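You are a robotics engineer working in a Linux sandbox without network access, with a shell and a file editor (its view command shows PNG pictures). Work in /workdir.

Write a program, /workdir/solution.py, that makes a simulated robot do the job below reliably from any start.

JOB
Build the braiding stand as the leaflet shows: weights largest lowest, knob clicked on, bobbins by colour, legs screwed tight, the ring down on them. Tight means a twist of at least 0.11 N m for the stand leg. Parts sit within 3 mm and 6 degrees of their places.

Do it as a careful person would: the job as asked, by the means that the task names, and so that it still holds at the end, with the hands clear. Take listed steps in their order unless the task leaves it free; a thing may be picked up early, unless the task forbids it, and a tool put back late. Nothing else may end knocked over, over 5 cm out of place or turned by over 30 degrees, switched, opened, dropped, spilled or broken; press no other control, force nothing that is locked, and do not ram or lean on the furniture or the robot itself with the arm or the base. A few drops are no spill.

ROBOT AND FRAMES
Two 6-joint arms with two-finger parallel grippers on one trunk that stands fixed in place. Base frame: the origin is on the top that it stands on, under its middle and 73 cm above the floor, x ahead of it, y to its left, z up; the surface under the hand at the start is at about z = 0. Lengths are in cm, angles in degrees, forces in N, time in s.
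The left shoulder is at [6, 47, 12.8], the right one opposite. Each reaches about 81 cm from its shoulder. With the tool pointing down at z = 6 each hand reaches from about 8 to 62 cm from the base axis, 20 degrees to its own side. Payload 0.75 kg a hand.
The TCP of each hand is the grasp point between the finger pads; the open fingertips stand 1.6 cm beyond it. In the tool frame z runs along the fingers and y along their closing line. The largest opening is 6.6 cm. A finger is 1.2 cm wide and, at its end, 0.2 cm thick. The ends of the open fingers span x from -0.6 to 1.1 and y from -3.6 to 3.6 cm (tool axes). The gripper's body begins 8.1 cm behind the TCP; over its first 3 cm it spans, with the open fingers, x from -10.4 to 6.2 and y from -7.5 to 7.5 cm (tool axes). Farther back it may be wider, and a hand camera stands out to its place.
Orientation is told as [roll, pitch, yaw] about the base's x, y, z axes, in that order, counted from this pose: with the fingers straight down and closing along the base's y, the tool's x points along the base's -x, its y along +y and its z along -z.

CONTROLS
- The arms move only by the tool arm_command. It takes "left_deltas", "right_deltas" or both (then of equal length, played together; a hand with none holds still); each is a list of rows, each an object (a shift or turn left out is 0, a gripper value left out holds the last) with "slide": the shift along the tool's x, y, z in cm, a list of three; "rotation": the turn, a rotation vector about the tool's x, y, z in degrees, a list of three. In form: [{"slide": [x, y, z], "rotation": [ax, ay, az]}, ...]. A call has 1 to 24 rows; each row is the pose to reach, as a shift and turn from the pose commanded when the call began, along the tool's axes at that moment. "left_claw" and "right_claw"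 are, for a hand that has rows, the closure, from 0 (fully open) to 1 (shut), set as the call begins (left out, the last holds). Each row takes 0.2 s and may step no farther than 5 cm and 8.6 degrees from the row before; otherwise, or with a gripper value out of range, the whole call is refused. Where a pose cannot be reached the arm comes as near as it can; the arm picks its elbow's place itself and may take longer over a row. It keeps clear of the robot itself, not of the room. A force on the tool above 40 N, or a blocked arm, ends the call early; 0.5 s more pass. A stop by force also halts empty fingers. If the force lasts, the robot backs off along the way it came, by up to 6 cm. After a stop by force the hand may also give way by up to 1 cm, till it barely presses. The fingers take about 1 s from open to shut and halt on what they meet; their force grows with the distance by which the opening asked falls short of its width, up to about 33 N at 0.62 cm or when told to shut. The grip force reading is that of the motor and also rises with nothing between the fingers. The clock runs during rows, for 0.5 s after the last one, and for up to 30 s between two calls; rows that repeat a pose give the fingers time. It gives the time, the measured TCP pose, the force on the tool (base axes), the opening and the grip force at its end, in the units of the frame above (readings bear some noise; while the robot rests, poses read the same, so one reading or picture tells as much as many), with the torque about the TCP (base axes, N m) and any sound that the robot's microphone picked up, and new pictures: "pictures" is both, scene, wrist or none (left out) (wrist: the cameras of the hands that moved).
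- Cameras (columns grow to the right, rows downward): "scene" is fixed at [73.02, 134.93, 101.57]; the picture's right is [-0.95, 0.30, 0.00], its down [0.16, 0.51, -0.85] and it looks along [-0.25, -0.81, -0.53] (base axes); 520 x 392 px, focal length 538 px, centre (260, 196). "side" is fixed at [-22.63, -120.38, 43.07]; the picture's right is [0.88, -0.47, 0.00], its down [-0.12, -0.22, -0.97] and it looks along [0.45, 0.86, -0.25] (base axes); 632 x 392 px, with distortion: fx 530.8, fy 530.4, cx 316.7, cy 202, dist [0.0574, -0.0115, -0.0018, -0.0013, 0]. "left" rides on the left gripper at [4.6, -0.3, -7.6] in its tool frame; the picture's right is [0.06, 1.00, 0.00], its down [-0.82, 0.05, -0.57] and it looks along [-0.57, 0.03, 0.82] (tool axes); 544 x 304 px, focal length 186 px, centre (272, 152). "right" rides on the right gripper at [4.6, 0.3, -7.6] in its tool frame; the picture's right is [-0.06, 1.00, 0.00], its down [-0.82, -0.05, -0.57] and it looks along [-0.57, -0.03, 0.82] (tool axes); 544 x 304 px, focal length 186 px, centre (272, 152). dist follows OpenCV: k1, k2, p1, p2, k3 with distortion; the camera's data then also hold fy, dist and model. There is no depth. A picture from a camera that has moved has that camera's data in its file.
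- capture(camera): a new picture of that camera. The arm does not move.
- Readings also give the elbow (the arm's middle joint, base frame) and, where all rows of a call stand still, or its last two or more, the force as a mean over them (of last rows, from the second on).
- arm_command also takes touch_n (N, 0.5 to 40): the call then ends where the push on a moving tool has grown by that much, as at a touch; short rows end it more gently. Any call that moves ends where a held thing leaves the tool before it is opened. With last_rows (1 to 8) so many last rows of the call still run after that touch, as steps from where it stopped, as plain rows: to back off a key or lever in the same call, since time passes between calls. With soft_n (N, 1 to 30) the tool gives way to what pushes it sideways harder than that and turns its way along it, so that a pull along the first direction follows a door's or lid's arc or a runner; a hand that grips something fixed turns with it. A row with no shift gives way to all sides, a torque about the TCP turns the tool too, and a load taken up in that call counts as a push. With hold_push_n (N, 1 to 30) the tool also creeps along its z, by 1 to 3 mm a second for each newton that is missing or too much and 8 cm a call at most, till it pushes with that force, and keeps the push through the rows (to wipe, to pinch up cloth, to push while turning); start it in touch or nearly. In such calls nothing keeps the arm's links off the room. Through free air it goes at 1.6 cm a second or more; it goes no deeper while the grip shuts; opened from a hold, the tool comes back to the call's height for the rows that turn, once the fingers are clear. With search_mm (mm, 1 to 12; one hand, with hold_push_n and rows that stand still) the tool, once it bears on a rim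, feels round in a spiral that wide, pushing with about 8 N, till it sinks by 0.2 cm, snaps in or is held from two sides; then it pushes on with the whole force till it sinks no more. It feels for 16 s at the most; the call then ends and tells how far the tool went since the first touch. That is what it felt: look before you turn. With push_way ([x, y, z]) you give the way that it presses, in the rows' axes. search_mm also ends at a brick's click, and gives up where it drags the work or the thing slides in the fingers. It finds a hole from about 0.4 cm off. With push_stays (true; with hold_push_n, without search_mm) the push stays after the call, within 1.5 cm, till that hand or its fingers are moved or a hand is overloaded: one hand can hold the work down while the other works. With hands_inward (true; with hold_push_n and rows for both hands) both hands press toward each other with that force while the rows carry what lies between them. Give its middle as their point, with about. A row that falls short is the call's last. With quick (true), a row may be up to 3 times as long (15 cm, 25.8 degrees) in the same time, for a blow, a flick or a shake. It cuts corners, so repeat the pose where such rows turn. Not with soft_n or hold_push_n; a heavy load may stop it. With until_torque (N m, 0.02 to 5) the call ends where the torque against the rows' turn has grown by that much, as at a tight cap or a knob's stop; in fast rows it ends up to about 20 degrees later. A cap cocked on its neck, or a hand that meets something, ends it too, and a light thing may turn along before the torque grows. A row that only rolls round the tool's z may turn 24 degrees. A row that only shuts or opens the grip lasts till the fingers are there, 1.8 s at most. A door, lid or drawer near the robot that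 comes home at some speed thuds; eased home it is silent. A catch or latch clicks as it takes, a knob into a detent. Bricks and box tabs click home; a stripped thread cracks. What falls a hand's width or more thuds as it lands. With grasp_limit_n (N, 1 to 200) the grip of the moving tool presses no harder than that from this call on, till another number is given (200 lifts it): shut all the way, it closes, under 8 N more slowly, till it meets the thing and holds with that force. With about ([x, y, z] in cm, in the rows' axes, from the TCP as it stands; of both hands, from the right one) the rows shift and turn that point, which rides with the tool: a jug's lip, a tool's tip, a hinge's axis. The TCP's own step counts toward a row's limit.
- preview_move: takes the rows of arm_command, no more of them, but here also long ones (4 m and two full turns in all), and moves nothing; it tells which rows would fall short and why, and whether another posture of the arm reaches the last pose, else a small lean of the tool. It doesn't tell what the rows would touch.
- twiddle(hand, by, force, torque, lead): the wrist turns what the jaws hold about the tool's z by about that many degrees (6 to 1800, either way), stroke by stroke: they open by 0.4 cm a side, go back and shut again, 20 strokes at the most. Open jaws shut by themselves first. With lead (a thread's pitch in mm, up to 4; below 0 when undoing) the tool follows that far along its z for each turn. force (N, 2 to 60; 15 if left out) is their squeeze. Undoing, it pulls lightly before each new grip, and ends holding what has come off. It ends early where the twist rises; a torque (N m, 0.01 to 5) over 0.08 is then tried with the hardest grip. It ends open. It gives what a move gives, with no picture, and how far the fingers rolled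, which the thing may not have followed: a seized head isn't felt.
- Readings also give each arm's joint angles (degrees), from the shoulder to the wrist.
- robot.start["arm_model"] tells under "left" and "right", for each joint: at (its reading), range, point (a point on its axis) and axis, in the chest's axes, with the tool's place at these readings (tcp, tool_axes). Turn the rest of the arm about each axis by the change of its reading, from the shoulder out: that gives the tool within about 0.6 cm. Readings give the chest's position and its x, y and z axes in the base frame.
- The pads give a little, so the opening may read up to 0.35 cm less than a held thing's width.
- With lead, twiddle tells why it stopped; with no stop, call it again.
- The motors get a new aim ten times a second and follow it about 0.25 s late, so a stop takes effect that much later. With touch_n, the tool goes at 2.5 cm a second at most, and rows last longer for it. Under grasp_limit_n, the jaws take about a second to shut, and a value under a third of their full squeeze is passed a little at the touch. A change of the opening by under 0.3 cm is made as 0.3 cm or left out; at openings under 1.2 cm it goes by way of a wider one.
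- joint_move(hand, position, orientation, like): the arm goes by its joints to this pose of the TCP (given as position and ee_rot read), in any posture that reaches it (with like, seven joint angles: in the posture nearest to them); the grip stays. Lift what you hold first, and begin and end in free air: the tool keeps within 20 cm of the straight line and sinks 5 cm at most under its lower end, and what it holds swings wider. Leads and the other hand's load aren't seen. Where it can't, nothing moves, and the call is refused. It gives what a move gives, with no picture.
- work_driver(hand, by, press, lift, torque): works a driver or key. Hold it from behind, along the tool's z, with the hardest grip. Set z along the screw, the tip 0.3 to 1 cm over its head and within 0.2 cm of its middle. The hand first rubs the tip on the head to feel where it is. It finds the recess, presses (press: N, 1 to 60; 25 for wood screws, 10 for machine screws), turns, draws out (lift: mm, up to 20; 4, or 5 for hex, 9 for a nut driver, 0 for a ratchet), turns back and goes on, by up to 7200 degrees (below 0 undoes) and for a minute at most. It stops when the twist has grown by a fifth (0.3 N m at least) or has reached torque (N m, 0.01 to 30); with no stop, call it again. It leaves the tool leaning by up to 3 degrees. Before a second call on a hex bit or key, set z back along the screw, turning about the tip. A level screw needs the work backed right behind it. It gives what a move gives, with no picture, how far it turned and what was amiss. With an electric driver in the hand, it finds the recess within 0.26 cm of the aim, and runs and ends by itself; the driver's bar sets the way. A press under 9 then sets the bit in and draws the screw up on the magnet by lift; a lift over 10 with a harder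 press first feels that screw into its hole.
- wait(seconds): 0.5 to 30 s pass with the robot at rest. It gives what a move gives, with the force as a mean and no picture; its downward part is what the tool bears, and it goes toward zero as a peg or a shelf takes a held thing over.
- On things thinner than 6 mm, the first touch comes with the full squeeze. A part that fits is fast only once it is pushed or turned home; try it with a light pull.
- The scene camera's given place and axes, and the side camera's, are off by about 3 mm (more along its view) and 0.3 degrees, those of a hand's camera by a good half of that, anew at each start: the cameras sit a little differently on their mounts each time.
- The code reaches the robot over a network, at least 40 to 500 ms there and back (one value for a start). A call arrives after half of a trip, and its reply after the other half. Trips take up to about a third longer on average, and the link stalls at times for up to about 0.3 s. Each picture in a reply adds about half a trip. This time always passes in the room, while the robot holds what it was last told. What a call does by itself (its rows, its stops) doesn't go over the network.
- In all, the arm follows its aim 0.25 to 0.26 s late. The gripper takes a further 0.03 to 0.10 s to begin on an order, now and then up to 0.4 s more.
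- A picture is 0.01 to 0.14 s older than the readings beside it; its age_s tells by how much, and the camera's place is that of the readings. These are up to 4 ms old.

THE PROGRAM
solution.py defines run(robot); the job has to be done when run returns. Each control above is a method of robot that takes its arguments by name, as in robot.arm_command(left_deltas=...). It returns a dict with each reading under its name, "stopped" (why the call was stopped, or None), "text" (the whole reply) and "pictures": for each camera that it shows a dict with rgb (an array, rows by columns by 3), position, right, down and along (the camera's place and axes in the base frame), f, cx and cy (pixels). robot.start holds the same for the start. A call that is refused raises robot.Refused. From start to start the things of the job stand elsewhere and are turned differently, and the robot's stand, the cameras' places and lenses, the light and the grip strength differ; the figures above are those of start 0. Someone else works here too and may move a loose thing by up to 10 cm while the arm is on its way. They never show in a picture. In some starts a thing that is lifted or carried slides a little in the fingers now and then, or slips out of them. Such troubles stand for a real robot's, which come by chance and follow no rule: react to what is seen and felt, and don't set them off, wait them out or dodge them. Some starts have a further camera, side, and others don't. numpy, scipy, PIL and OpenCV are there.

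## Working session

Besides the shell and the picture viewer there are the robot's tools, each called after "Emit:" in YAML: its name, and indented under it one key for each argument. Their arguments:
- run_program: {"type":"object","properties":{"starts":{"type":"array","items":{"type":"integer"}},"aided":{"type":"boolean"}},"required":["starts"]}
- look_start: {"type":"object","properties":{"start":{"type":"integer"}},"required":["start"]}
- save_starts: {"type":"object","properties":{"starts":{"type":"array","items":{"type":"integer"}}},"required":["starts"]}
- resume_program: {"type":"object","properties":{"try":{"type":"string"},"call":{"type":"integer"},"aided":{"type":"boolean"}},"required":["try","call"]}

Start 0 reads:
time: 0.0
left_position: [28.7, 2.58, 26.33]
left_ee_rot: [0.8, 0.4, -0.4]
left_contact_force: [0.7, 0.7, -0.2]
left_torque: [0.01, -0.01, 0.04]
left_grip_width: 6.6
left_gripper_force: 0.0
left_joint angles: [62.9, 40.3, 0.0, 20.8, 0.0, 119.8, 62.5]
left_elbow: [16.91, 25.69, 31.8]
right_position: [36.24, -39.45, 24.62]
right_ee_rot: [-0.3, 0.7, 0.0]
right_contact_force: [0.2, -0.7, -0.2]
right_torque: [0.0, 0.02, -0.02]
right_grip_width: 6.6
right_gripper_force: 0.0
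right_joint angles: [14.1, -8.5, 0.0, 96.1, -0.1, 93.1, 14.0]
right_elbow: [7.4, -46.59, 43.4]
chest position: [-0.01, -0.0, 12.79]
chest axes: [[1.0, -0.0002, 0.0], [0.0002, 1.0, 0.0], [0.0, 0.0, 1.0]]
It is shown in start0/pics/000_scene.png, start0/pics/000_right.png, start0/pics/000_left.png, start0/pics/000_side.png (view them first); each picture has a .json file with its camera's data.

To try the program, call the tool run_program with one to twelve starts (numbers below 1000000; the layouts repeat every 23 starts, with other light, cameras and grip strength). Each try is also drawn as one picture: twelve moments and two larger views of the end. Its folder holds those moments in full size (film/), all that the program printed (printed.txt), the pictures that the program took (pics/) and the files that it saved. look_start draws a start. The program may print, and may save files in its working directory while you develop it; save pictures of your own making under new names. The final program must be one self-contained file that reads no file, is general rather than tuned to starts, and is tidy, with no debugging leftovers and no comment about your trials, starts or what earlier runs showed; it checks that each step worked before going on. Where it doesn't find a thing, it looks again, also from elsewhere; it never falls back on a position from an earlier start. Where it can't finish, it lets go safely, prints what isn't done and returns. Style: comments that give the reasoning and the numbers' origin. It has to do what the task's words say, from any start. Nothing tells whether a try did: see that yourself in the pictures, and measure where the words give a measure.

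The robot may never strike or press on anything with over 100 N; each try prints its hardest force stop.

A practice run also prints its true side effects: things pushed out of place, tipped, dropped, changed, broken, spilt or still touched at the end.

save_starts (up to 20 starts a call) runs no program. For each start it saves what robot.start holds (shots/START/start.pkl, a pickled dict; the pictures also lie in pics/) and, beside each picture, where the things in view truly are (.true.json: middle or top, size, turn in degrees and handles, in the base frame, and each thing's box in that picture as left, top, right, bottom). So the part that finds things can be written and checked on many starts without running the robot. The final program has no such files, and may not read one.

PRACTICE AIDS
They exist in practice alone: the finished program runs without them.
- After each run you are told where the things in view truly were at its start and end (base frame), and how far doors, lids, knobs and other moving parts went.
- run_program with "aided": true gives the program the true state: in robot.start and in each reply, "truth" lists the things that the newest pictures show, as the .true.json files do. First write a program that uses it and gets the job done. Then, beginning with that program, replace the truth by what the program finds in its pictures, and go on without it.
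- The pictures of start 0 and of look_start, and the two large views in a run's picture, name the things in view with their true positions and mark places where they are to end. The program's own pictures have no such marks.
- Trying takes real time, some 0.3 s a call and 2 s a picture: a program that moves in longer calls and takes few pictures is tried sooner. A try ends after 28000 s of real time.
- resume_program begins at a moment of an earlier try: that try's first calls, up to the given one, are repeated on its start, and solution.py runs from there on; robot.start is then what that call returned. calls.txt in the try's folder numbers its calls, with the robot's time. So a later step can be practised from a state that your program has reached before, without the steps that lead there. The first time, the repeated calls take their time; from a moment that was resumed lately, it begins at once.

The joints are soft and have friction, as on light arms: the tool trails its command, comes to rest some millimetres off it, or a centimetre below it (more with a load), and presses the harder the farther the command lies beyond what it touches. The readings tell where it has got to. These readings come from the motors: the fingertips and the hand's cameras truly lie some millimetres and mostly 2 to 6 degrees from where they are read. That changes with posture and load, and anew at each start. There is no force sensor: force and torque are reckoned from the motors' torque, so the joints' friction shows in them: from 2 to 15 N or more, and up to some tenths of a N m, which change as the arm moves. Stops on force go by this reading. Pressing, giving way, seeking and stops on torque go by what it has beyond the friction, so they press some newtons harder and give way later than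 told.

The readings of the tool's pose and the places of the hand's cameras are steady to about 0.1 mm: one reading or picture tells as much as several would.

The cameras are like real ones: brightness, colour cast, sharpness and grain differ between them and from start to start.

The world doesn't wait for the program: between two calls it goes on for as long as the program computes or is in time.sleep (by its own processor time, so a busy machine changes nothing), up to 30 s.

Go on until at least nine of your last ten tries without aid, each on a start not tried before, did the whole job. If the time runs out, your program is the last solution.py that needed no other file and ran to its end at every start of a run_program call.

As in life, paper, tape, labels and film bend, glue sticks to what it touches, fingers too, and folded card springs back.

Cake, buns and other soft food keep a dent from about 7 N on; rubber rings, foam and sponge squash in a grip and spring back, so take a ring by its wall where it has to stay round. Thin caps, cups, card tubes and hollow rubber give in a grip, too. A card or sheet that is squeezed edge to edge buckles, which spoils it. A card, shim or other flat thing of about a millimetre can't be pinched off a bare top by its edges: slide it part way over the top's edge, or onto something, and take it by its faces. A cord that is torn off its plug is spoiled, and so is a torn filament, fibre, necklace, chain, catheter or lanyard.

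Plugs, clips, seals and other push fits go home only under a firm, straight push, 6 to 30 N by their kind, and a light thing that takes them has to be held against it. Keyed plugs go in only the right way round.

```bash
cd /workdir; ls -laR . | head -100; nproc; free -g; python3 -V; pip list 2>/dev/null | head -80
```

```text
.:
total 16
drwxr-xr-x  4 agent agent 4096 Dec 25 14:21 .
drwxr-xr-x 22 root  root  4096 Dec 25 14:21 ..
drwxr-xr-x  2 agent agent 4096 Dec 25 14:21 pics
drwxr-xr-x  3 agent agent 4096 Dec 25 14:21 start0

./pics:
total 8
drwxr-xr-x 2 agent agent 4096 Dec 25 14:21 .
drwxr-xr-x 4 agent agent 4096 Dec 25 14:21 ..

./start0:
total 12
drwxr-xr-x 3 agent agent 4096 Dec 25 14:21 .
drwxr-xr-x 4 agent agent 4096 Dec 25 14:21 ..
drwxr-xr-x 2 agent agent 4096 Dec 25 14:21 pics

./start0/pics:
total 1228
drwxr-xr-x 2 agent agent   4096 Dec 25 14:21 .
drwxr-xr-x 3 agent agent   4096 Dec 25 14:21 ..
-rw-r--r-- 1 agent agent    193 Jan  1  1970 000_left.json
-rw-r--r-- 1 agent agent 229404 Jan  1  1970 000_left.png
-rw-r--r-- 1 agent agent    196 Jan  1  1970 000_right.json
-rw-r--r-- 1 agent agent 264066 Jan  1  1970 000_right.png
-rw-r--r-- 1 agent agent    195 Jan  1  1970 000_scene.json
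-rw-r--r-- 1 agent agent 353138 Jan  1  1970 000_scene.png
-rw-r--r-- 1 agent agent    277 Jan  1  1970 000_side.json
-rw-r--r-- 1 agent agent 375078 Jan  1  1970 000_side.png
2
               total        used        free      shared  buff/cache   available
Mem:               3           0           3           0           0           3
Swap:              0           0           0
Python 3.13.15
```

View /workdir/start0/pics/000_scene.png

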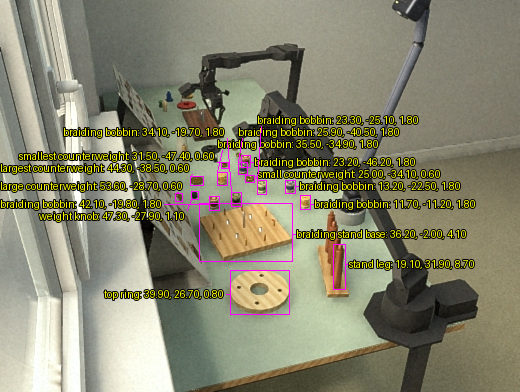

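View /workdir/start0/pics/000_right.png

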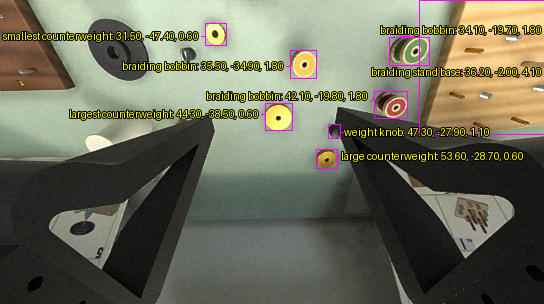

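View /workdir/start0/pics/000_left.png

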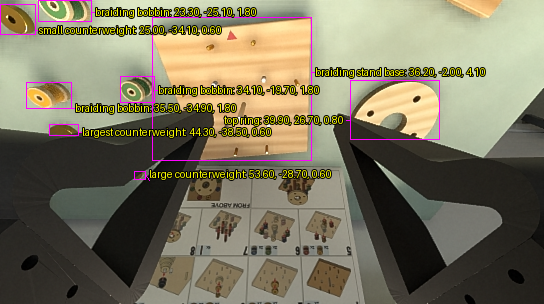

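View /workdir/start0/pics/000_side.png

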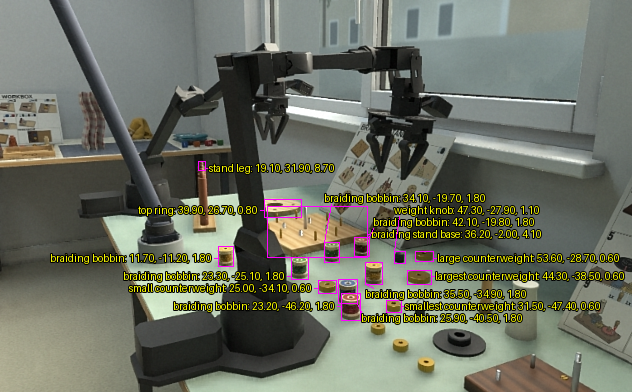

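Emit:
save_starts:
  starts: [0,1,2,3,4,5,6,7,8,9,10,11]

```text
shots/0: start.pkl, pics/000_scene.true.json, pics/000_right.true.json, pics/000_left.true.json, pics/000_side.true.json
shots/1: start.pkl, pics/000_scene.true.json, pics/000_right.true.json, pics/000_left.true.json, pics/000_side.true.json
shots/2: start.pkl, pics/000_scene.true.json, pics/000_right.true.json, pics/000_left.true.json, pics/000_side.true.json
shots/3: start.pkl, pics/000_scene.true.json, pics/000_right.true.json, pics/000_left.true.json, pics/000_side.true.json
shots/4: start.pkl, pics/000_scene.true.json, pics/000_right.true.json, pics/000_left.true.json, pics/000_side.true.json
shots/5: start.pkl, pics/000_scene.true.json, pics/000_right.true.json, pics/000_left.true.json, pics/000_side.true.json
shots/6: start.pkl, pics/000_scene.true.json, pics/000_right.true.json, pics/000_left.true.json, pics/000_side.true.json
shots/7: start.pkl, pics/000_scene.true.json, pics/000_right.true.json, pics/000_left.true.json, pics/000_side.true.json
shots/8: start.pkl, pics/000_scene.true.json, pics/000_right.true.json, pics/000_left.true.json, pics/000_side.true.json
shots/9: start.pkl, pics/000_scene.true.json, pics/000_right.true.json, pics/000_left.true.json, pics/000_side.true.json
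shots/10: start.pkl, pics/000_scene.true.json, pics/000_right.true.json, pics/000_left.true.json, pics/000_side.true.json
shots/11: start.pkl, pics/000_scene.true.json, pics/000_right.true.json, pics/000_left.true.json, pics/000_side.true.json
```

```bash
cd /workdir; cat start0/pics/*.json; python3 -c "
import numpy, scipy, cv2, PIL; print(numpy.__version__, scipy.__version__, cv2.__version__, PIL.__version__)"; python3 -c "import matplotlib; print(matplotlib.__version__)"; python3 -c "import torch"; python3 -c "import sklearn"; python3 -c "import numba"; which gcc g++ cc
```

```text
{"position": [24.16, 2.15, 33.93], "right": [-0.0533, 0.9985, 0.0161], "down": [0.8214, 0.0347, 0.5693], "along": [0.5679, 0.0436, -0.822], "f": 185.7, "cx": 272.0, "cy": 152.0, "age_s": 0.038}{"position": [31.66, -39.15, 32.26], "right": [0.0594, 0.9982, -0.0043], "down": [0.8245, -0.0467, 0.564], "along": [0.5629, -0.037, -0.8257], "f": 185.7, "cx": 272.0, "cy": 152.0, "age_s": 0.016}{"position": [73.02, 134.93, 101.57], "right": [-0.9546, 0.298, 0.0], "down": [0.1579, 0.506, -0.8479], "along": [-0.2527, -0.8094, -0.5301], "f": 538.5, "cx": 260.0, "cy": 196.0, "age_s": 0.018}{"position": [-22.63, -120.38, 43.07], "right": [0.8836, -0.4683, 0.0], "down": [-0.1158, -0.2184, -0.969], "along": [0.4537, 0.8562, -0.2472], "f": 530.8, "cx": 316.7, "cy": 202.0, "fy": 530.4, "dist": [0.0574, -0.0115, -0.0018, -0.0013, 0], "model": "radial", "age_s": 0.025}2.3.5 1.16.1 4.12.0 12.3.0Traceback (most recent call last):
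  File "<string>", line 1, in <module>
    import matplotlib; print(matplotlib.__version__)
    ^^^^^^^^^^^^^^^^^
ModuleNotFoundError: No module named 'matplotlib'
Traceback (most recent call last):
  File "<string>", line 1, in <module>
    import torch
ModuleNotFoundError: No module named 'torch'
Traceback (most recent call last):
  File "<string>", line 1, in <module>
    import sklearn
ModuleNotFoundError: No module named 'sklearn'
Traceback (most recent call last):
  File "<string>", line 1, in <module>
    import numba
ModuleNotFoundError: No module named 'numba'
which: no gcc in (/usr/local/sbin:/usr/local/bin:/usr/sbin:/usr/bin:/sbin:/bin)
which: no g++ in (/usr/local/sbin:/usr/local/bin:/usr/sbin:/usr/bin:/sbin:/bin)
which: no cc in (/usr/local/sbin:/usr/local/bin:/usr/sbin:/usr/bin:/sbin:/bin)
```

```bash
cd /workdir; ls -R shots/0 shots/1; for c in scene right left side; do echo $c; cat shots/0/pics/000_$c.true.json; echo; done; python3 -c "
import pickle
s=pickle.load(open('shots/0/start.pkl','rb'))
for k,v in s.items():
    if k=='pictures':
        for c,p in v.items(): print(c,{a:(b if a!='rgb' else b.shape) for a,b in p.items()})
    else: print(k,repr(v))
"
```

```text
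shots/0:
pics
start.pkl

shots/0/pics:
000_left.json
000_left.png
000_left.true.json
000_right.json
000_right.png
000_right.true.json
000_scene.json
000_scene.png
000_scene.true.json
000_side.json
000_side.png
000_side.true.json

shots/1:
pics
start.pkl

shots/1/pics:
000_left.json
000_left.png
000_left.true.json
000_right.json
000_right.png
000_right.true.json
000_scene.json
000_scene.png
000_scene.true.json
000_side.json
000_side.png
000_side.true.json
scene
{"time_s": 0.0, "things": [{"name": "braiding stand base", "centre": [36.2, -2.0, 4.1], "size": [23.0, 23.0, 8.2], "yaw": -83.0, "tilt": 0, "foot_top_z": [0.0, 8.2], "box": [199, 203, 292, 261]}, {"name": "largest counterweight", "centre": [44.3, -38.5, 0.6], "size": [4.8, 4.8, 1.2], "yaw": -36.0, "tilt": 0, "foot_top_z": [0.0, 1.2], "box": [190, 176, 203, 185]}, {"name": "large counterweight", "centre": [53.6, -28.7, 0.6], "size": [4.1, 4.1, 1.2], "yaw": -22.0, "tilt": 0, "foot_top_z": [0.0, 1.2], "box": [175, 193, 182, 201]}, {"name": "small counterweight", "centre": [25.0, -34.1, 0.6], "size": [3.4, 3.4, 1.2], "yaw": -127.0, "tilt": 0, "foot_top_z": [0.0, 1.2], "box": [245, 175, 254, 182]}, {"name": "smallest counterweight", "centre": [31.5, -47.4, 0.6], "size": [2.7, 2.7, 1.2], "yaw": 113.0, "tilt": 0, "foot_top_z": [0.0, 1.2], "box": [221, 162, 228, 168]}, {"name": "braiding bobbin", "centre": [42.1, -19.8, 1.8], "size": [3.4, 3.4, 3.6], "yaw": -119.0, "tilt": 0, "foot_top_z": [0.0, 3.6], "box": [209, 196, 219, 210]}, {"name": "braiding bobbin", "centre": [23.2, -46.2, 1.8], "size": [3.4, 3.4, 3.6], "yaw": -7.0, "tilt": 0, "foot_top_z": [0.0, 3.6], "box": [241, 155, 250, 167]}, {"name": "braiding bobbin", "centre": [11.7, -11.2, 1.8], "size": [3.4, 3.4, 3.6], "yaw": 109.0, "tilt": 0, "foot_top_z": [0.0, 3.6],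 "box": [300, 195, 310, 209]}, {"name": "braiding bobbin", "centre": [35.5, -34.9, 1.8], "size": [3.4, 3.4, 3.6], "yaw": -150.0, "tilt": 0, "foot_top_z": [0.0, 3.6], "box": [217, 172, 227, 185]}, {"name": "braiding bobbin", "centre": [25.9, -40.5, 1.8], "size": [3.4, 3.4, 3.6], "yaw": 104.0, "tilt": 0, "foot_top_z": [0.0, 3.6], "box": [238, 162, 247, 174]}, {"name": "braiding bobbin", "centre": [13.2, -22.5, 1.8], "size": [3.4, 3.4, 3.6], "yaw": -109.0, "tilt": 0, "foot_top_z": [0.0, 3.6], "box": [285, 180, 295, 193]}, {"name": "braiding bobbin", "centre": [23.3, -25.1, 1.8], "size": [3.4, 3.4, 3.6], "yaw": 32.0, "tilt": 0, "foot_top_z": [0.0, 3.6], "box": [257, 180, 266, 194]}, {"name": "braiding bobbin", "centre": [34.1, -19.7, 1.8], "size": [3.4, 3.4, 3.6], "yaw": -63.0, "tilt": 0, "foot_top_z": [0.0, 3.6], "box": [231, 192, 241, 206]}, {"name": "top ring", "centre": [39.9, 26.7, 0.8], "size": [16.1, 16.1, 1.6], "yaw": -68.0, "tilt": 0, "foot_top_z": [0.0, 1.6], "box": [230, 270, 289, 314]}, {"name": "weight knob", "centre": [47.3, -27.9, 1.1], "size": [2.2, 2.2, 2.2], "yaw": -88.0, "tilt": 0, "foot_top_z": [0.0, 2.2], "box": [191, 191, 198, 199]}, {"name": "stand leg", "centre": [19.1, 31.9, 8.7], "size": [2.2, 2.2, 14.5], "yaw": -105.0, "tilt": 0, "foot_top_z": [1.4, 15.9], "box": [333, 244, 345, 289]}]}
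right
{"time_s": 0.0, "things": [{"name": "braiding stand base", "centre": [36.2, -2.0, 4.1], "size": [23.0, 23.0, 8.2], "yaw": -83.0, "tilt": 0, "foot_top_z": [0.0, 8.2], "box": [419, 0, 544, 134]}, {"name": "largest counterweight", "centre": [44.3, -38.5, 0.6], "size": [4.8, 4.8, 1.2], "yaw": -36.0, "tilt": 0, "foot_top_z": [0.0, 1.2], "box": [265, 103, 292, 130]}, {"name": "large counterweight", "centre": [53.6, -28.7, 0.6], "size": [4.1, 4.1, 1.2], "yaw": -22.0, "tilt": 0, "foot_top_z": [0.0, 1.2], "box": [316, 149, 337, 168]}, {"name": "small counterweight", "centre": [25.0, -34.1, 0.6], "size": [3.4, 3.4, 1.2], "yaw": -127.0, "tilt": 0, "foot_top_z": [0.0, 1.2]}, {"name": "smallest counterweight", "centre": [31.5, -47.4, 0.6], "size": [2.7, 2.7, 1.2], "yaw": 113.0, "tilt": 0, "foot_top_z": [0.0, 1.2], "box": [205, 23, 226, 45]}, {"name": "braiding bobbin", "centre": [42.1, -19.8, 1.8], "size": [3.4, 3.4, 3.6], "yaw": -119.0, "tilt": 0, "foot_top_z": [0.0, 3.6], "box": [374, 91, 407, 118]}, {"name": "braiding bobbin", "centre": [23.2, -46.2, 1.8], "size": [3.4, 3.4, 3.6], "yaw": -7.0, "tilt": 0, "foot_top_z": [0.0, 3.6]}, {"name": "braiding bobbin", "centre": [11.7, -11.2, 1.8], "size": [3.4, 3.4, 3.6], "yaw": 109.0, "tilt": 0, "foot_top_z": [0.0, 3.6]}, {"name": "braiding bobbin", "centre": [35.5, -34.9, 1.8], "size": [3.4, 3.4, 3.6], "yaw": -150.0, "tilt": 0, "foot_top_z": [0.0, 3.6], "box": [290, 50, 316, 78]}, {"name": "braiding bobbin", "centre": [25.9, -40.5, 1.8], "size": [3.4, 3.4, 3.6], "yaw": 104.0, "tilt": 0, "foot_top_z": [0.0, 3.6]}, {"name": "braiding bobbin", "centre": [13.2, -22.5, 1.8], "size": [3.4, 3.4, 3.6], "yaw": -109.0, "tilt": 0, "foot_top_z": [0.0, 3.6]}, {"name": "braiding bobbin", "centre": [23.3, -25.1, 1.8], "size": [3.4, 3.4, 3.6], "yaw":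 32.0, "tilt": 0, "foot_top_z": [0.0, 3.6]}, {"name": "braiding bobbin", "centre": [34.1, -19.7, 1.8], "size": [3.4, 3.4, 3.6], "yaw": -63.0, "tilt": 0, "foot_top_z": [0.0, 3.6], "box": [389, 37, 429, 65]}, {"name": "top ring", "centre": [39.9, 26.7, 0.8], "size": [16.1, 16.1, 1.6], "yaw": -68.0, "tilt": 0, "foot_top_z": [0.0, 1.6]}, {"name": "weight knob", "centre": [47.3, -27.9, 1.1], "size": [2.2, 2.2, 2.2], "yaw": -88.0, "tilt": 0, "foot_top_z": [0.0, 2.2], "box": [328, 124, 340, 138]}, {"name": "stand leg", "centre": [19.1, 31.9, 8.7], "size": [2.2, 2.2, 14.5], "yaw": -105.0, "tilt": 0, "foot_top_z": [1.4, 15.9]}]}
left
{"time_s": 0.0, "things": [{"name": "braiding stand base", "centre": [36.2, -2.0, 4.1], "size": [23.0, 23.0, 8.2], "yaw": -83.0, "tilt": 0, "foot_top_z": [0.0, 8.2], "box": [152, 17, 311, 160]}, {"name": "largest counterweight", "centre": [44.3, -38.5, 0.6], "size": [4.8, 4.8, 1.2], "yaw": -36.0, "tilt": 0, "foot_top_z": [0.0, 1.2], "box": [49, 124, 78, 135]}, {"name": "large counterweight", "centre": [53.6, -28.7, 0.6], "size": [4.1, 4.1, 1.2], "yaw": -22.0, "tilt": 0, "foot_top_z": [0.0, 1.2], "box": [134, 171, 145, 179]}, {"name": "small counterweight", "centre": [25.0, -34.1, 0.6], "size": [3.4, 3.4, 1.2], "yaw": -127.0, "tilt": 0, "foot_top_z": [0.0, 1.2], "box": [0, 4, 35, 34]}, {"name": "smallest counterweight", "centre": [31.5, -47.4, 0.6], "size": [2.7, 2.7, 1.2], "yaw": 113.0, "tilt": 0, "foot_top_z": [0.0, 1.2]}, {"name": "braiding bobbin", "centre": [42.1, -19.8, 1.8], "size": [3.4, 3.4, 3.6], "yaw": -119.0, "tilt": 0, "foot_top_z": [0.0, 3.6]}, {"name": "braiding bobbin", "centre": [23.2, -46.2, 1.8], "size": [3.4, 3.4, 3.6], "yaw": -7.0, "tilt": 0, "foot_top_z": [0.0, 3.6]}, {"name": "braiding bobbin", "centre": [11.7, -11.2, 1.8], "size":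 [3.4, 3.4, 3.6], "yaw": 109.0, "tilt": 0, "foot_top_z": [0.0, 3.6]}, {"name": "braiding bobbin", "centre": [35.5, -34.9, 1.8], "size": [3.4, 3.4, 3.6], "yaw": -150.0, "tilt": 0, "foot_top_z": [0.0, 3.6], "box": [26, 82, 71, 108]}, {"name": "braiding bobbin", "centre": [25.9, -40.5, 1.8], "size": [3.4, 3.4, 3.6], "yaw": 104.0, "tilt": 0, "foot_top_z": [0.0, 3.6]}, {"name": "braiding bobbin", "centre": [13.2, -22.5, 1.8], "size": [3.4, 3.4, 3.6], "yaw": -109.0, "tilt": 0, "foot_top_z": [0.0, 3.6]}, {"name": "braiding bobbin", "centre": [23.3, -25.1, 1.8], "size": [3.4, 3.4, 3.6], "yaw": 32.0, "tilt": 0, "foot_top_z": [0.0, 3.6], "box": [38, 0, 91, 21]}, {"name": "braiding bobbin", "centre": [34.1, -19.7, 1.8], "size": [3.4, 3.4, 3.6], "yaw": -63.0, "tilt": 0, "foot_top_z": [0.0, 3.6], "box": [120, 76, 154, 102]}, {"name": "top ring", "centre": [39.9, 26.7, 0.8], "size": [16.1, 16.1, 1.6], "yaw": -68.0, "tilt": 0, "foot_top_z": [0.0, 1.6], "box": [350, 80, 439, 139]}, {"name": "weight knob", "centre": [47.3, -27.9, 1.1], "size": [2.2, 2.2, 2.2], "yaw": -88.0, "tilt": 0, "foot_top_z": [0.0, 2.2]}, {"name": "stand leg", "centre": [19.1, 31.9, 8.7], "size": [2.2, 2.2, 14.5], "yaw": -105.0, "tilt": 0, "foot_top_z": [1.4, 15.9]}]}
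side
{"time_s": 0.0, "things": [{"name": "braiding stand base", "centre": [36.2, -2.0, 4.1], "size": [23.0, 23.0, 8.2], "yaw": -83.0, "tilt": 0, "foot_top_z": [0.0, 8.2], "box": [267, 206, 367, 257]}, {"name": "largest counterweight", "centre": [44.3, -38.5, 0.6], "size": [4.8, 4.8, 1.2], "yaw": -36.0, "tilt": 0, "foot_top_z": [0.0, 1.2], "box": [407, 270, 431, 284]}, {"name": "large counterweight", "centre": [53.6, -28.7, 0.6], "size": [4.1, 4.1, 1.2], "yaw": -22.0, "tilt": 0, "foot_top_z": [0.0, 1.2], "box": [415, 251, 433, 261]}, {"name": "small counterweight", "centre": [25.0, -34.1, 0.6], "size": [3.4, 3.4, 1.2], "yaw": -127.0, "tilt": 0, "foot_top_z": [0.0, 1.2], "box": [318, 280, 336, 293]}, {"name": "smallest counterweight", "centre": [31.5, -47.4, 0.6], "size": [2.7, 2.7, 1.2], "yaw": 113.0, "tilt": 0, "foot_top_z": [0.0, 1.2], "box": [386, 300, 401, 312]}, {"name": "braiding bobbin", "centre": [42.1, -19.8, 1.8], "size": [3.4, 3.4, 3.6], "yaw": -119.0, "tilt": 0, "foot_top_z": [0.0, 3.6], "box": [354, 237, 369, 256]}, {"name": "braiding bobbin", "centre": [23.2, -46.2, 1.8], "size": [3.4, 3.4, 3.6], "yaw": -7.0, "tilt": 0, "foot_top_z": [0.0, 3.6], "box": [341, 293, 360, 320]}, {"name": "braiding bobbin", "centre": [11.7, -11.2, 1.8], "size": [3.4, 3.4, 3.6], "yaw": 109.0, "tilt": 0, "foot_top_z": [0.0, 3.6], "box": [218, 246, 233, 266]}, {"name": "braiding bobbin", "centre": [35.5, -34.9, 1.8], "size": [3.4, 3.4, 3.6], "yaw": -150.0, "tilt": 0, "foot_top_z": [0.0, 3.6], "box": [365, 262, 382, 284]}, {"name": "braiding bobbin", "centre": [25.9, -40.5, 1.8], "size": [3.4, 3.4, 3.6], "yaw": 104.0, "tilt": 0, "foot_top_z": [0.0, 3.6], "box": [338, 279, 357, 303]}, {"name": "braiding bobbin", "centre": [13.2, -22.5, 1.8], "size": [3.4, 3.4, 3.6], "yaw": -109.0, "tilt":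 0, "foot_top_z": [0.0, 3.6]}, {"name": "braiding bobbin", "centre": [23.3, -25.1, 1.8], "size": [3.4, 3.4, 3.6], "yaw": 32.0, "tilt": 0, "foot_top_z": [0.0, 3.6], "box": [291, 257, 308, 279]}, {"name": "braiding bobbin", "centre": [34.1, -19.7, 1.8], "size": [3.4, 3.4, 3.6], "yaw": -63.0, "tilt": 0, "foot_top_z": [0.0, 3.6], "box": [324, 242, 339, 262]}, {"name": "top ring", "centre": [39.9, 26.7, 0.8], "size": [16.1, 16.1, 1.6], "yaw": -68.0, "tilt": 0, "foot_top_z": [0.0, 1.6], "box": [264, 199, 301, 217]}, {"name": "weight knob", "centre": [47.3, -27.9, 1.1], "size": [2.2, 2.2, 2.2], "yaw": -88.0, "tilt": 0, "foot_top_z": [0.0, 2.2], "box": [394, 251, 405, 263]}, {"name": "stand leg", "centre": [19.1, 31.9, 8.7], "size": [2.2, 2.2, 14.5], "yaw": -105.0, "tilt": 0, "foot_top_z": [1.4, 15.9], "box": [198, 161, 205, 170]}]}
stopped None
text 'time: 0.0\nleft_position: [28.7, 2.58, 26.33]\nleft_ee_rot: [0.8, 0.4, -0.4]\nleft_contact_force: [0.7, 0.7, -0.2]\nleft_torque: [0.01, -0.01, 0.04]\nleft_grip_width: 6.6\nleft_gripper_force: 0.0\nleft_joint angles: [62.9, 40.3, 0.0, 20.8, 0.0, 119.8, 62.5]\nleft_elbow: [16.91, 25.69, 31.8]\nright_position: [36.24, -39.45, 24.62]\nright_ee_rot: [-0.3, 0.7, 0.0]\nright_contact_force: [0.2, -0.7, -0.2]\nright_torque: [0.0, 0.02, -0.02]\nright_grip_width: 6.6\nright_gripper_force: 0.0\nright_joint angles: [14.1, -8.5, 0.0, 96.1, -0.1, 93.1, 14.0]\nright_elbow: [7.4, -46.59, 43.4]\nchest position: [-0.01, -0.0, 12.79]\nchest axes: [[1.0, -0.0002, 0.0], [0.0002, 1.0, 0.0], [0.0, 0.0, 1.0]]'
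time 0.0
left_position [28.7, 2.58, 26.33]
left_ee_rot [0.8, 0.4, -0.4]
left_contact_force [0.7, 0.7, -0.2]
left_torque [0.01, -0.01, 0.04]
left_grip_width 6.6
left_gripper_force 0.0
left_joint angles [62.9, 40.3, 0.0, 20.8, 0.0, 119.8, 62.5]
left_elbow [16.91, 25.69, 31.8]
right_position [36.24, -39.45, 24.62]
right_ee_rot [-0.3, 0.7, 0.0]
right_contact_force [0.2, -0.7, -0.2]
right_torque [0.0, 0.02, -0.02]
right_grip_width 6.6
right_gripper_force 0.0
right_joint angles [14.1, -8.5, 0.0, 96.1, -0.1, 93.1, 14.0]
right_elbow [7.4, -46.59, 43.4]
chest position [-0.01, -0.0, 12.79]
chest axes [[1.0, -0.0002, 0.0], [0.0002, 1.0, 0.0], [0.0, 0.0, 1.0]]
scene {'position': array([ 73.02, 134.93, 101.57]), 'right': array([-0.9546,  0.298 ,  0.    ]), 'down': array([ 0.1579,  0.506 , -0.8479]), 'along': array([-0.2527, -0.8094, -0.5301]), 'f': 538.5, 'cx': 260.0, 'cy': 196.0, 'age_s': 0.018, 'rgb': (392, 520, 3)}
right {'position': array([ 31.66, -39.15,  32.26]), 'right': array([ 0.0594,  0.9982, -0.0043]), 'down': array([ 0.8245, -0.0467,  0.564 ]), 'along': array([ 0.5629, -0.037 , -0.8257]), 'f': 185.7, 'cx': 272.0, 'cy': 152.0, 'age_s': 0.016, 'rgb': (304, 544, 3)}
left {'position': array([24.16,  2.15, 33.93]), 'right': array([-0.0533,  0.9985,  0.0161]), 'down': array([0.8214, 0.0347, 0.5693]), 'along': array([ 0.5679,  0.0436, -0.822 ]), 'f': 185.7, 'cx': 272.0, 'cy': 152.0, 'age_s': 0.038, 'rgb': (304, 544, 3)}
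side {'position': array([ -22.63, -120.38,   43.07]), 'right': array([ 0.8836, -0.4683,  0.    ]), 'down': array([-0.1158, -0.2184, -0.969 ]), 'along': array([ 0.4537,  0.8562, -0.2472]), 'f': 530.8, 'cx': 316.7, 'cy': 202.0, 'fy': 530.4, 'dist': array([ 0.0574, -0.0115, -0.0018, -0.0013,  0.    ]), 'model': 'radial', 'age_s': 0.025, 'rgb': (392, 632, 3)}
arm_model {'left': {'at': [62.92, 40.31, 0.0, 20.85, 0.02, 119.77, 62.54], 'range': [[-175.0, 175.0], [-104.0, 70.0], [0.0, 0.0], [2.0, 178.0], [-175.0, 175.0], [-105.0, 126.0], [-175.0, 175.0]], 'point': [[6.0, 47.0, -4.8], [6.0, 47.0, 0.0], [6.0, 47.0, 0.0], [16.9, 25.68, 19.03], [24.88, 10.08, 28.68], [28.87, 2.28, 33.5], [28.79, 2.43, 23.03]], 'axis': [[0.0, 0.0, -1.0], [0.8904, 0.4552, 0.0], [0.0, 0.0, 0.0], [0.8904, 0.4552, 0.0], [-0.3988, 0.7799, -0.4824], [0.8905, 0.4551, -0.0004], [0.0077, -0.0142, 0.9999]], 'slides': [False, False, False, False, False, False, False], 'tcp': [28.72, 2.56, 13.53], 'tool_axes': [[-1.0, 0.0061, 0.007], [0.0062, 0.9999, 0.0142], [-0.0069, 0.0142, -0.9999]]}, 'right': {'at': [14.08, -8.46, 0.0, 96.14, -0.09, 93.13, 14.01], 'range': [[-175.0, 175.0], [-104.0, 70.0], [0.0, 0.0], [2.0, 178.0], [-175.0, 175.0], [-105.0, 126.0], [-175.0, 175.0]], 'point': [[6.0, -47.0, -4.8], [6.0, -47.0, 0.0], [6.0, -47.0, 0.0], [7.43, -46.64, 30.55], [26.81, -41.78, 31.36], [36.51, -39.35, 31.77], [36.37, -39.4, 21.3]], 'axis': [[0.0, 0.0, 1.0], [-0.2434, 0.9699, 0.0], [0.0, 0.0, 0.0], [-0.2434, 0.9699, 0.0], [0.9691, 0.2432, 0.0405], [-0.2433, 0.97, -0.0016], [-0.0133, -0.005, -0.9999]], 'slides': [False, False, False, False, False, False, False], 'tcp': [36.25, -39.45, 11.8], 'tool_axes': [[-0.9999, -0.0004, 0.0125], [-0.0005, 1.0, -0.005], [-0.0125, -0.005, -0.9999]]}}
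```

Emit:
save_starts:
  starts: [12,13,14,15,16,17,18,19,20,21,22]

```text
shots/12: start.pkl, pics/000_scene.true.json, pics/000_right.true.json, pics/000_left.true.json, pics/000_side.true.json
shots/13: start.pkl, pics/000_scene.true.json, pics/000_right.true.json, pics/000_left.true.json, pics/000_side.true.json
shots/14: start.pkl, pics/000_scene.true.json, pics/000_right.true.json, pics/000_left.true.json, pics/000_side.true.json
shots/15: start.pkl, pics/000_scene.true.json, pics/000_right.true.json, pics/000_left.true.json, pics/000_side.true.json
shots/16: start.pkl, pics/000_scene.true.json, pics/000_right.true.json, pics/000_left.true.json, pics/000_side.true.json
shots/17: start.pkl, pics/000_scene.true.json, pics/000_right.true.json, pics/000_left.true.json, pics/000_side.true.json
shots/18: start.pkl, pics/000_scene.true.json, pics/000_right.true.json, pics/000_left.true.json, pics/000_side.true.json
shots/19: start.pkl, pics/000_scene.true.json, pics/000_right.true.json, pics/000_left.true.json, pics/000_side.true.json
shots/20: start.pkl, pics/000_scene.true.json, pics/000_right.true.json, pics/000_left.true.json, pics/000_side.true.json
shots/21: start.pkl, pics/000_scene.true.json, pics/000_right.true.json, pics/000_left.true.json, pics/000_side.true.json
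shots/22: start.pkl, pics/000_scene.true.json, pics/000_right.true.json, pics/000_left.true.json, pics/000_side.true.json
```

```bash
cd /workdir; mkdir -p tools view; cat > tools/sheet.py <<'E'
import pickle, numpy as np, cv2, sys
def load(i): return pickle.load(open(f'/workdir/shots/{i}/start.pkl','rb'))
def grid(ims,nc):
    h=max(i.shape[0] for i in ims); w=max(i.shape[1] for i in ims)
    nr=(len(ims)+nc-1)//nc
    o=np.zeros((nr*h,nc*w,3),np.uint8)
    for k,i in enumerate(ims):
        o[(k//nc)*h:(k//nc)*h+i.shape[0],(k%nc)*w:(k%nc)*w+i.shape[1]]=i
    return o
def save(p,rgb): cv2.imwrite(p,rgb[...,::-1])
E
python3 -c "
import sys; sys.path.insert(0,'tools')
from sheet import *
import json
for i in range(23):
    s=load(i)
    print(i,[(c,p['rgb'].shape[:2],p['f'],np.round(p['position']).tolist()) for c,p in s['pictures'].items()], s['left_position'],s['right_position'], s['chest position'])
ims=[]
for i in range(12):
    a=load(i)['pictures']['scene']['rgb'].copy(); cv2.putText(a,str(i),(5,25),0,1,(255,255,0),2); ims.append(a)
save('view/scene_a.png',grid(ims[:6],3)); save('view/scene_b.png',grid(ims[6:],3))
"
```

```text
0 [('scene', (392, 520), 538.5, [73.0, 135.0, 102.0]), ('right', (304, 544), 185.7, [32.0, -39.0, 32.0]), ('left', (304, 544), 185.7, [24.0, 2.0, 34.0]), ('side', (392, 632), 530.8, [-23.0, -120.0, 43.0])] [28.7, 2.58, 26.33] [36.24, -39.45, 24.62] [-0.01, -0.0, 12.79]
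1 [('scene', (392, 520), 538.5, [-2.0, -102.0, 91.0]), ('right', (304, 544), 185.7, [30.0, -23.0, 29.0]), ('left', (304, 544), 185.7, [30.0, 5.0, 29.0]), ('side', (392, 632), 530.8, [-41.0, 158.0, 143.0])] [34.76, 5.53, 21.57] [34.86, -22.95, 21.73] [0.0, 0.0, 12.81]
2 [('scene', (392, 520), 532.9, [-31.0, 46.0, 77.0]), ('right', (304, 544), 185.7, [34.0, -29.0, 32.0]), ('left', (304, 544), 185.7, [30.0, 6.0, 29.0]), ('side', (392, 632), 530.8, [12.0, 82.0, 48.0])] [34.57, 6.79, 21.61] [38.93, -29.03, 24.44] [-0.01, -0.01, 12.8]
3 [('scene', (392, 520), 538.5, [47.0, -108.0, 99.0]), ('right', (304, 544), 185.7, [36.0, -37.0, 34.0]), ('left', (304, 544), 185.7, [31.0, 3.0, 29.0]), ('side', (392, 632), 530.8, [-14.0, -127.0, 43.0])] [35.07, 3.35, 21.48] [40.17, -37.21, 26.74] [0.0, 0.0, 12.79]
4 [('scene', (392, 520), 538.5, [-25.0, 48.0, 118.0]), ('right', (304, 544), 185.7, [24.0, -20.0, 36.0]), ('left', (304, 544), 185.7, [30.0, 8.0, 29.0]), ('side', (392, 632), 523.6, [-29.0, -64.0, 48.0])] [34.12, 8.7, 21.57] [28.87, -20.39, 28.56] [0.02, -0.01, 12.8]
5 [('scene', (392, 520), 477.5, [-17.0, -46.0, 84.0]), ('right', (304, 544), 185.7, [35.0, -47.0, 29.0]), ('left', (304, 544), 185.7, [28.0, 14.0, 29.0]), ('side', (392, 632), 427.9, [13.0, 82.0, 54.0])] [32.23, 14.38, 21.76] [39.56, -46.93, 21.22] [-0.01, -0.0, 12.79]
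6 [('scene', (392, 520), 473.3, [67.0, 47.0, 88.0]), ('right', (304, 544), 185.7, [27.0, -27.0, 39.0]), ('left', (304, 544), 185.7, [24.0, 1.0, 31.0]), ('side', (392, 632), 530.8, [-6.0, 80.0, 44.0])] [28.78, 1.72, 23.63] [31.38, -27.67, 31.88] [-0.01, -0.02, 12.81]
7 [('scene', (392, 520), 538.5, [-47.0, 67.0, 85.0]), ('right', (304, 544), 185.7, [35.0, -27.0, 29.0]), ('left', (304, 544), 185.7, [30.0, 5.0, 29.0]), ('side', (392, 632), 530.8, [-22.0, -75.0, 43.0])] [34.87, 5.22, 21.53] [39.48, -27.75, 21.76] [-0.0, -0.01, 12.79]
8 [('scene', (392, 520), 473.7, [45.0, -83.0, 62.0]), ('right', (304, 544), 185.7, [25.0, -19.0, 38.0]), ('left', (304, 544), 185.7, [29.0, 9.0, 29.0]), ('side', (392, 632), 530.8, [-25.0, 100.0, 58.0])] [33.83, 9.92, 21.64] [29.83, -18.98, 30.36] [-0.0, -0.01, 12.8]
9 [('scene', (392, 520), 538.5, [44.0, -106.0, 79.0]), ('right', (304, 544), 185.7, [27.0, -27.0, 39.0]), ('left', (304, 544), 185.7, [30.0, 6.0, 29.0]), ('side', (392, 632), 475.7, [-30.0, -61.0, 48.0])] [34.57, 6.81, 21.49] [31.65, -27.38, 31.67] [-0.02, 0.01, 12.8]
10 [('scene', (392, 520), 496.2, [-15.0, -48.0, 90.0]), ('right', (304, 544), 185.7, [32.0, -19.0, 29.0]), ('left', (304, 544), 185.7, [28.0, 13.0, 32.0]), ('side', (392, 632), 530.8, [-29.0, 79.0, 38.0])] [32.49, 13.72, 24.78] [36.99, -19.21, 21.7] [-0.0, 0.0, 12.8]
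11 [('scene', (392, 520), 423.0, [3.0, 45.0, 93.0]), ('right', (304, 544), 185.7, [23.0, -22.0, 38.0]), ('left', (304, 544), 185.7, [30.0, 4.0, 29.0]), ('side', (392, 632), 481.6, [23.0, -92.0, 53.0])] [35.11, 3.87, 21.56] [27.63, -22.1, 30.8] [-0.01, 0.01, 12.81]
12 [('scene', (392, 520), 538.5, [-27.0, 82.0, 150.0]), ('right', (304, 544), 185.7, [33.0, -19.0, 29.0]), ('left', (304, 544), 185.7, [30.0, 7.0, 29.0]), ('side', (392, 632), 530.8, [-19.0, -117.0, 48.0])] [34.47, 7.24, 21.57] [37.07, -19.04, 21.66] [0.0, -0.01, 12.79]
13 [('scene', (392, 520), 444.2, [73.0, 47.0, 88.0]), ('right', (304, 544), 185.7, [33.0, -18.0, 29.0]), ('left', (304, 544), 185.7, [27.0, 14.0, 34.0]), ('side', (392, 632), 530.8, [-53.0, 137.0, 75.0])] [32.11, 14.66, 26.51] [37.23, -18.77, 21.71] [-0.01, -0.01, 12.8]
14 [('scene', (392, 520), 538.5, [-38.0, -91.0, 82.0]), ('right', (304, 544), 185.7, [35.0, -47.0, 29.0]), ('left', (304, 544), 185.7, [28.0, 14.0, 29.0]), ('side', (392, 632), 530.8, [-47.0, 142.0, 66.0])] [32.25, 14.31, 21.71] [39.6, -46.96, 21.29] [0.01, -0.01, 12.81]
15 [('scene', (392, 520), 438.6, [-21.0, 46.0, 82.0]), ('right', (304, 544), 185.7, [26.0, -28.0, 39.0]), ('left', (304, 544), 185.7, [24.0, 1.0, 32.0]), ('side', (392, 632), 530.8, [-42.0, 99.0, 50.0])] [28.78, 1.9, 24.05] [30.39, -28.8, 31.17] [0.01, -0.02, 12.78]
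16 [('scene', (392, 520), 449.6, [46.0, -0.0, 110.0]), ('right', (304, 544), 185.7, [37.0, -40.0, 33.0]), ('left', (304, 544), 185.7, [24.0, 1.0, 29.0]), ('side', (392, 632), 530.8, [-34.0, -111.0, 60.0])] [28.79, 1.2, 21.59] [41.5, -39.84, 25.63] [-0.0, -0.01, 12.8]
17 [('scene', (392, 520), 538.5, [-26.0, -98.0, 96.0]), ('right', (304, 544), 185.7, [29.0, -12.0, 33.0]), ('left', (304, 544), 185.7, [26.0, 18.0, 36.0]), ('side', (392, 632), 492.6, [-9.0, -93.0, 36.0])] [30.55, 17.85, 28.16] [33.09, -12.13, 24.94] [0.0, -0.01, 12.81]
18 [('scene', (392, 520), 538.5, [-44.0, 72.0, 86.0]), ('right', (304, 544), 185.7, [25.0, -19.0, 38.0]), ('left', (304, 544), 185.7, [30.0, 5.0, 29.0]), ('side', (392, 632), 504.5, [6.0, -93.0, 50.0])] [34.9, 5.06, 21.55] [29.39, -19.7, 30.55] [-0.01, -0.0, 12.79]
19 [('scene', (392, 520), 451.0, [73.0, 33.0, 97.0]), ('right', (304, 544), 185.7, [26.0, -28.0, 38.0]), ('left', (304, 544), 185.7, [24.0, 2.0, 29.0]), ('side', (392, 632), 530.8, [-36.0, -70.0, 50.0])] [28.74, 1.92, 21.56] [30.67, -28.49, 30.36] [-0.01, 0.0, 12.82]
20 [('scene', (392, 520), 473.6, [37.0, -87.0, 65.0]), ('right', (304, 544), 185.7, [26.0, -28.0, 40.0]), ('left', (304, 544), 185.7, [24.0, -1.0, 29.0]), ('side', (392, 632), 530.8, [-26.0, -110.0, 69.0])] [28.87, -0.27, 21.49] [30.56, -28.6, 32.28] [-0.0, 0.0, 12.8]
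21 [('scene', (392, 520), 375.9, [73.0, -42.0, 94.0]), ('right', (304, 544), 185.7, [33.0, -25.0, 29.0]), ('left', (304, 544), 185.7, [30.0, 6.0, 29.0]), ('side', (392, 632), 522.9, [-20.0, 76.0, 40.0])] [34.6, 6.75, 21.6] [37.11, -25.32, 21.76] [0.0, 0.0, 12.79]
22 [('scene', (392, 520), 538.5, [-28.0, 64.0, 116.0]), ('right', (304, 544), 185.7, [32.0, -19.0, 29.0]), ('left', (304, 544), 185.7, [30.0, 8.0, 29.0]), ('side', (392, 632), 530.8, [-43.0, 104.0, 49.0])] [34.27, 8.11, 21.6] [36.98, -19.26, 21.67] [0.01, 0.0, 12.81]
```

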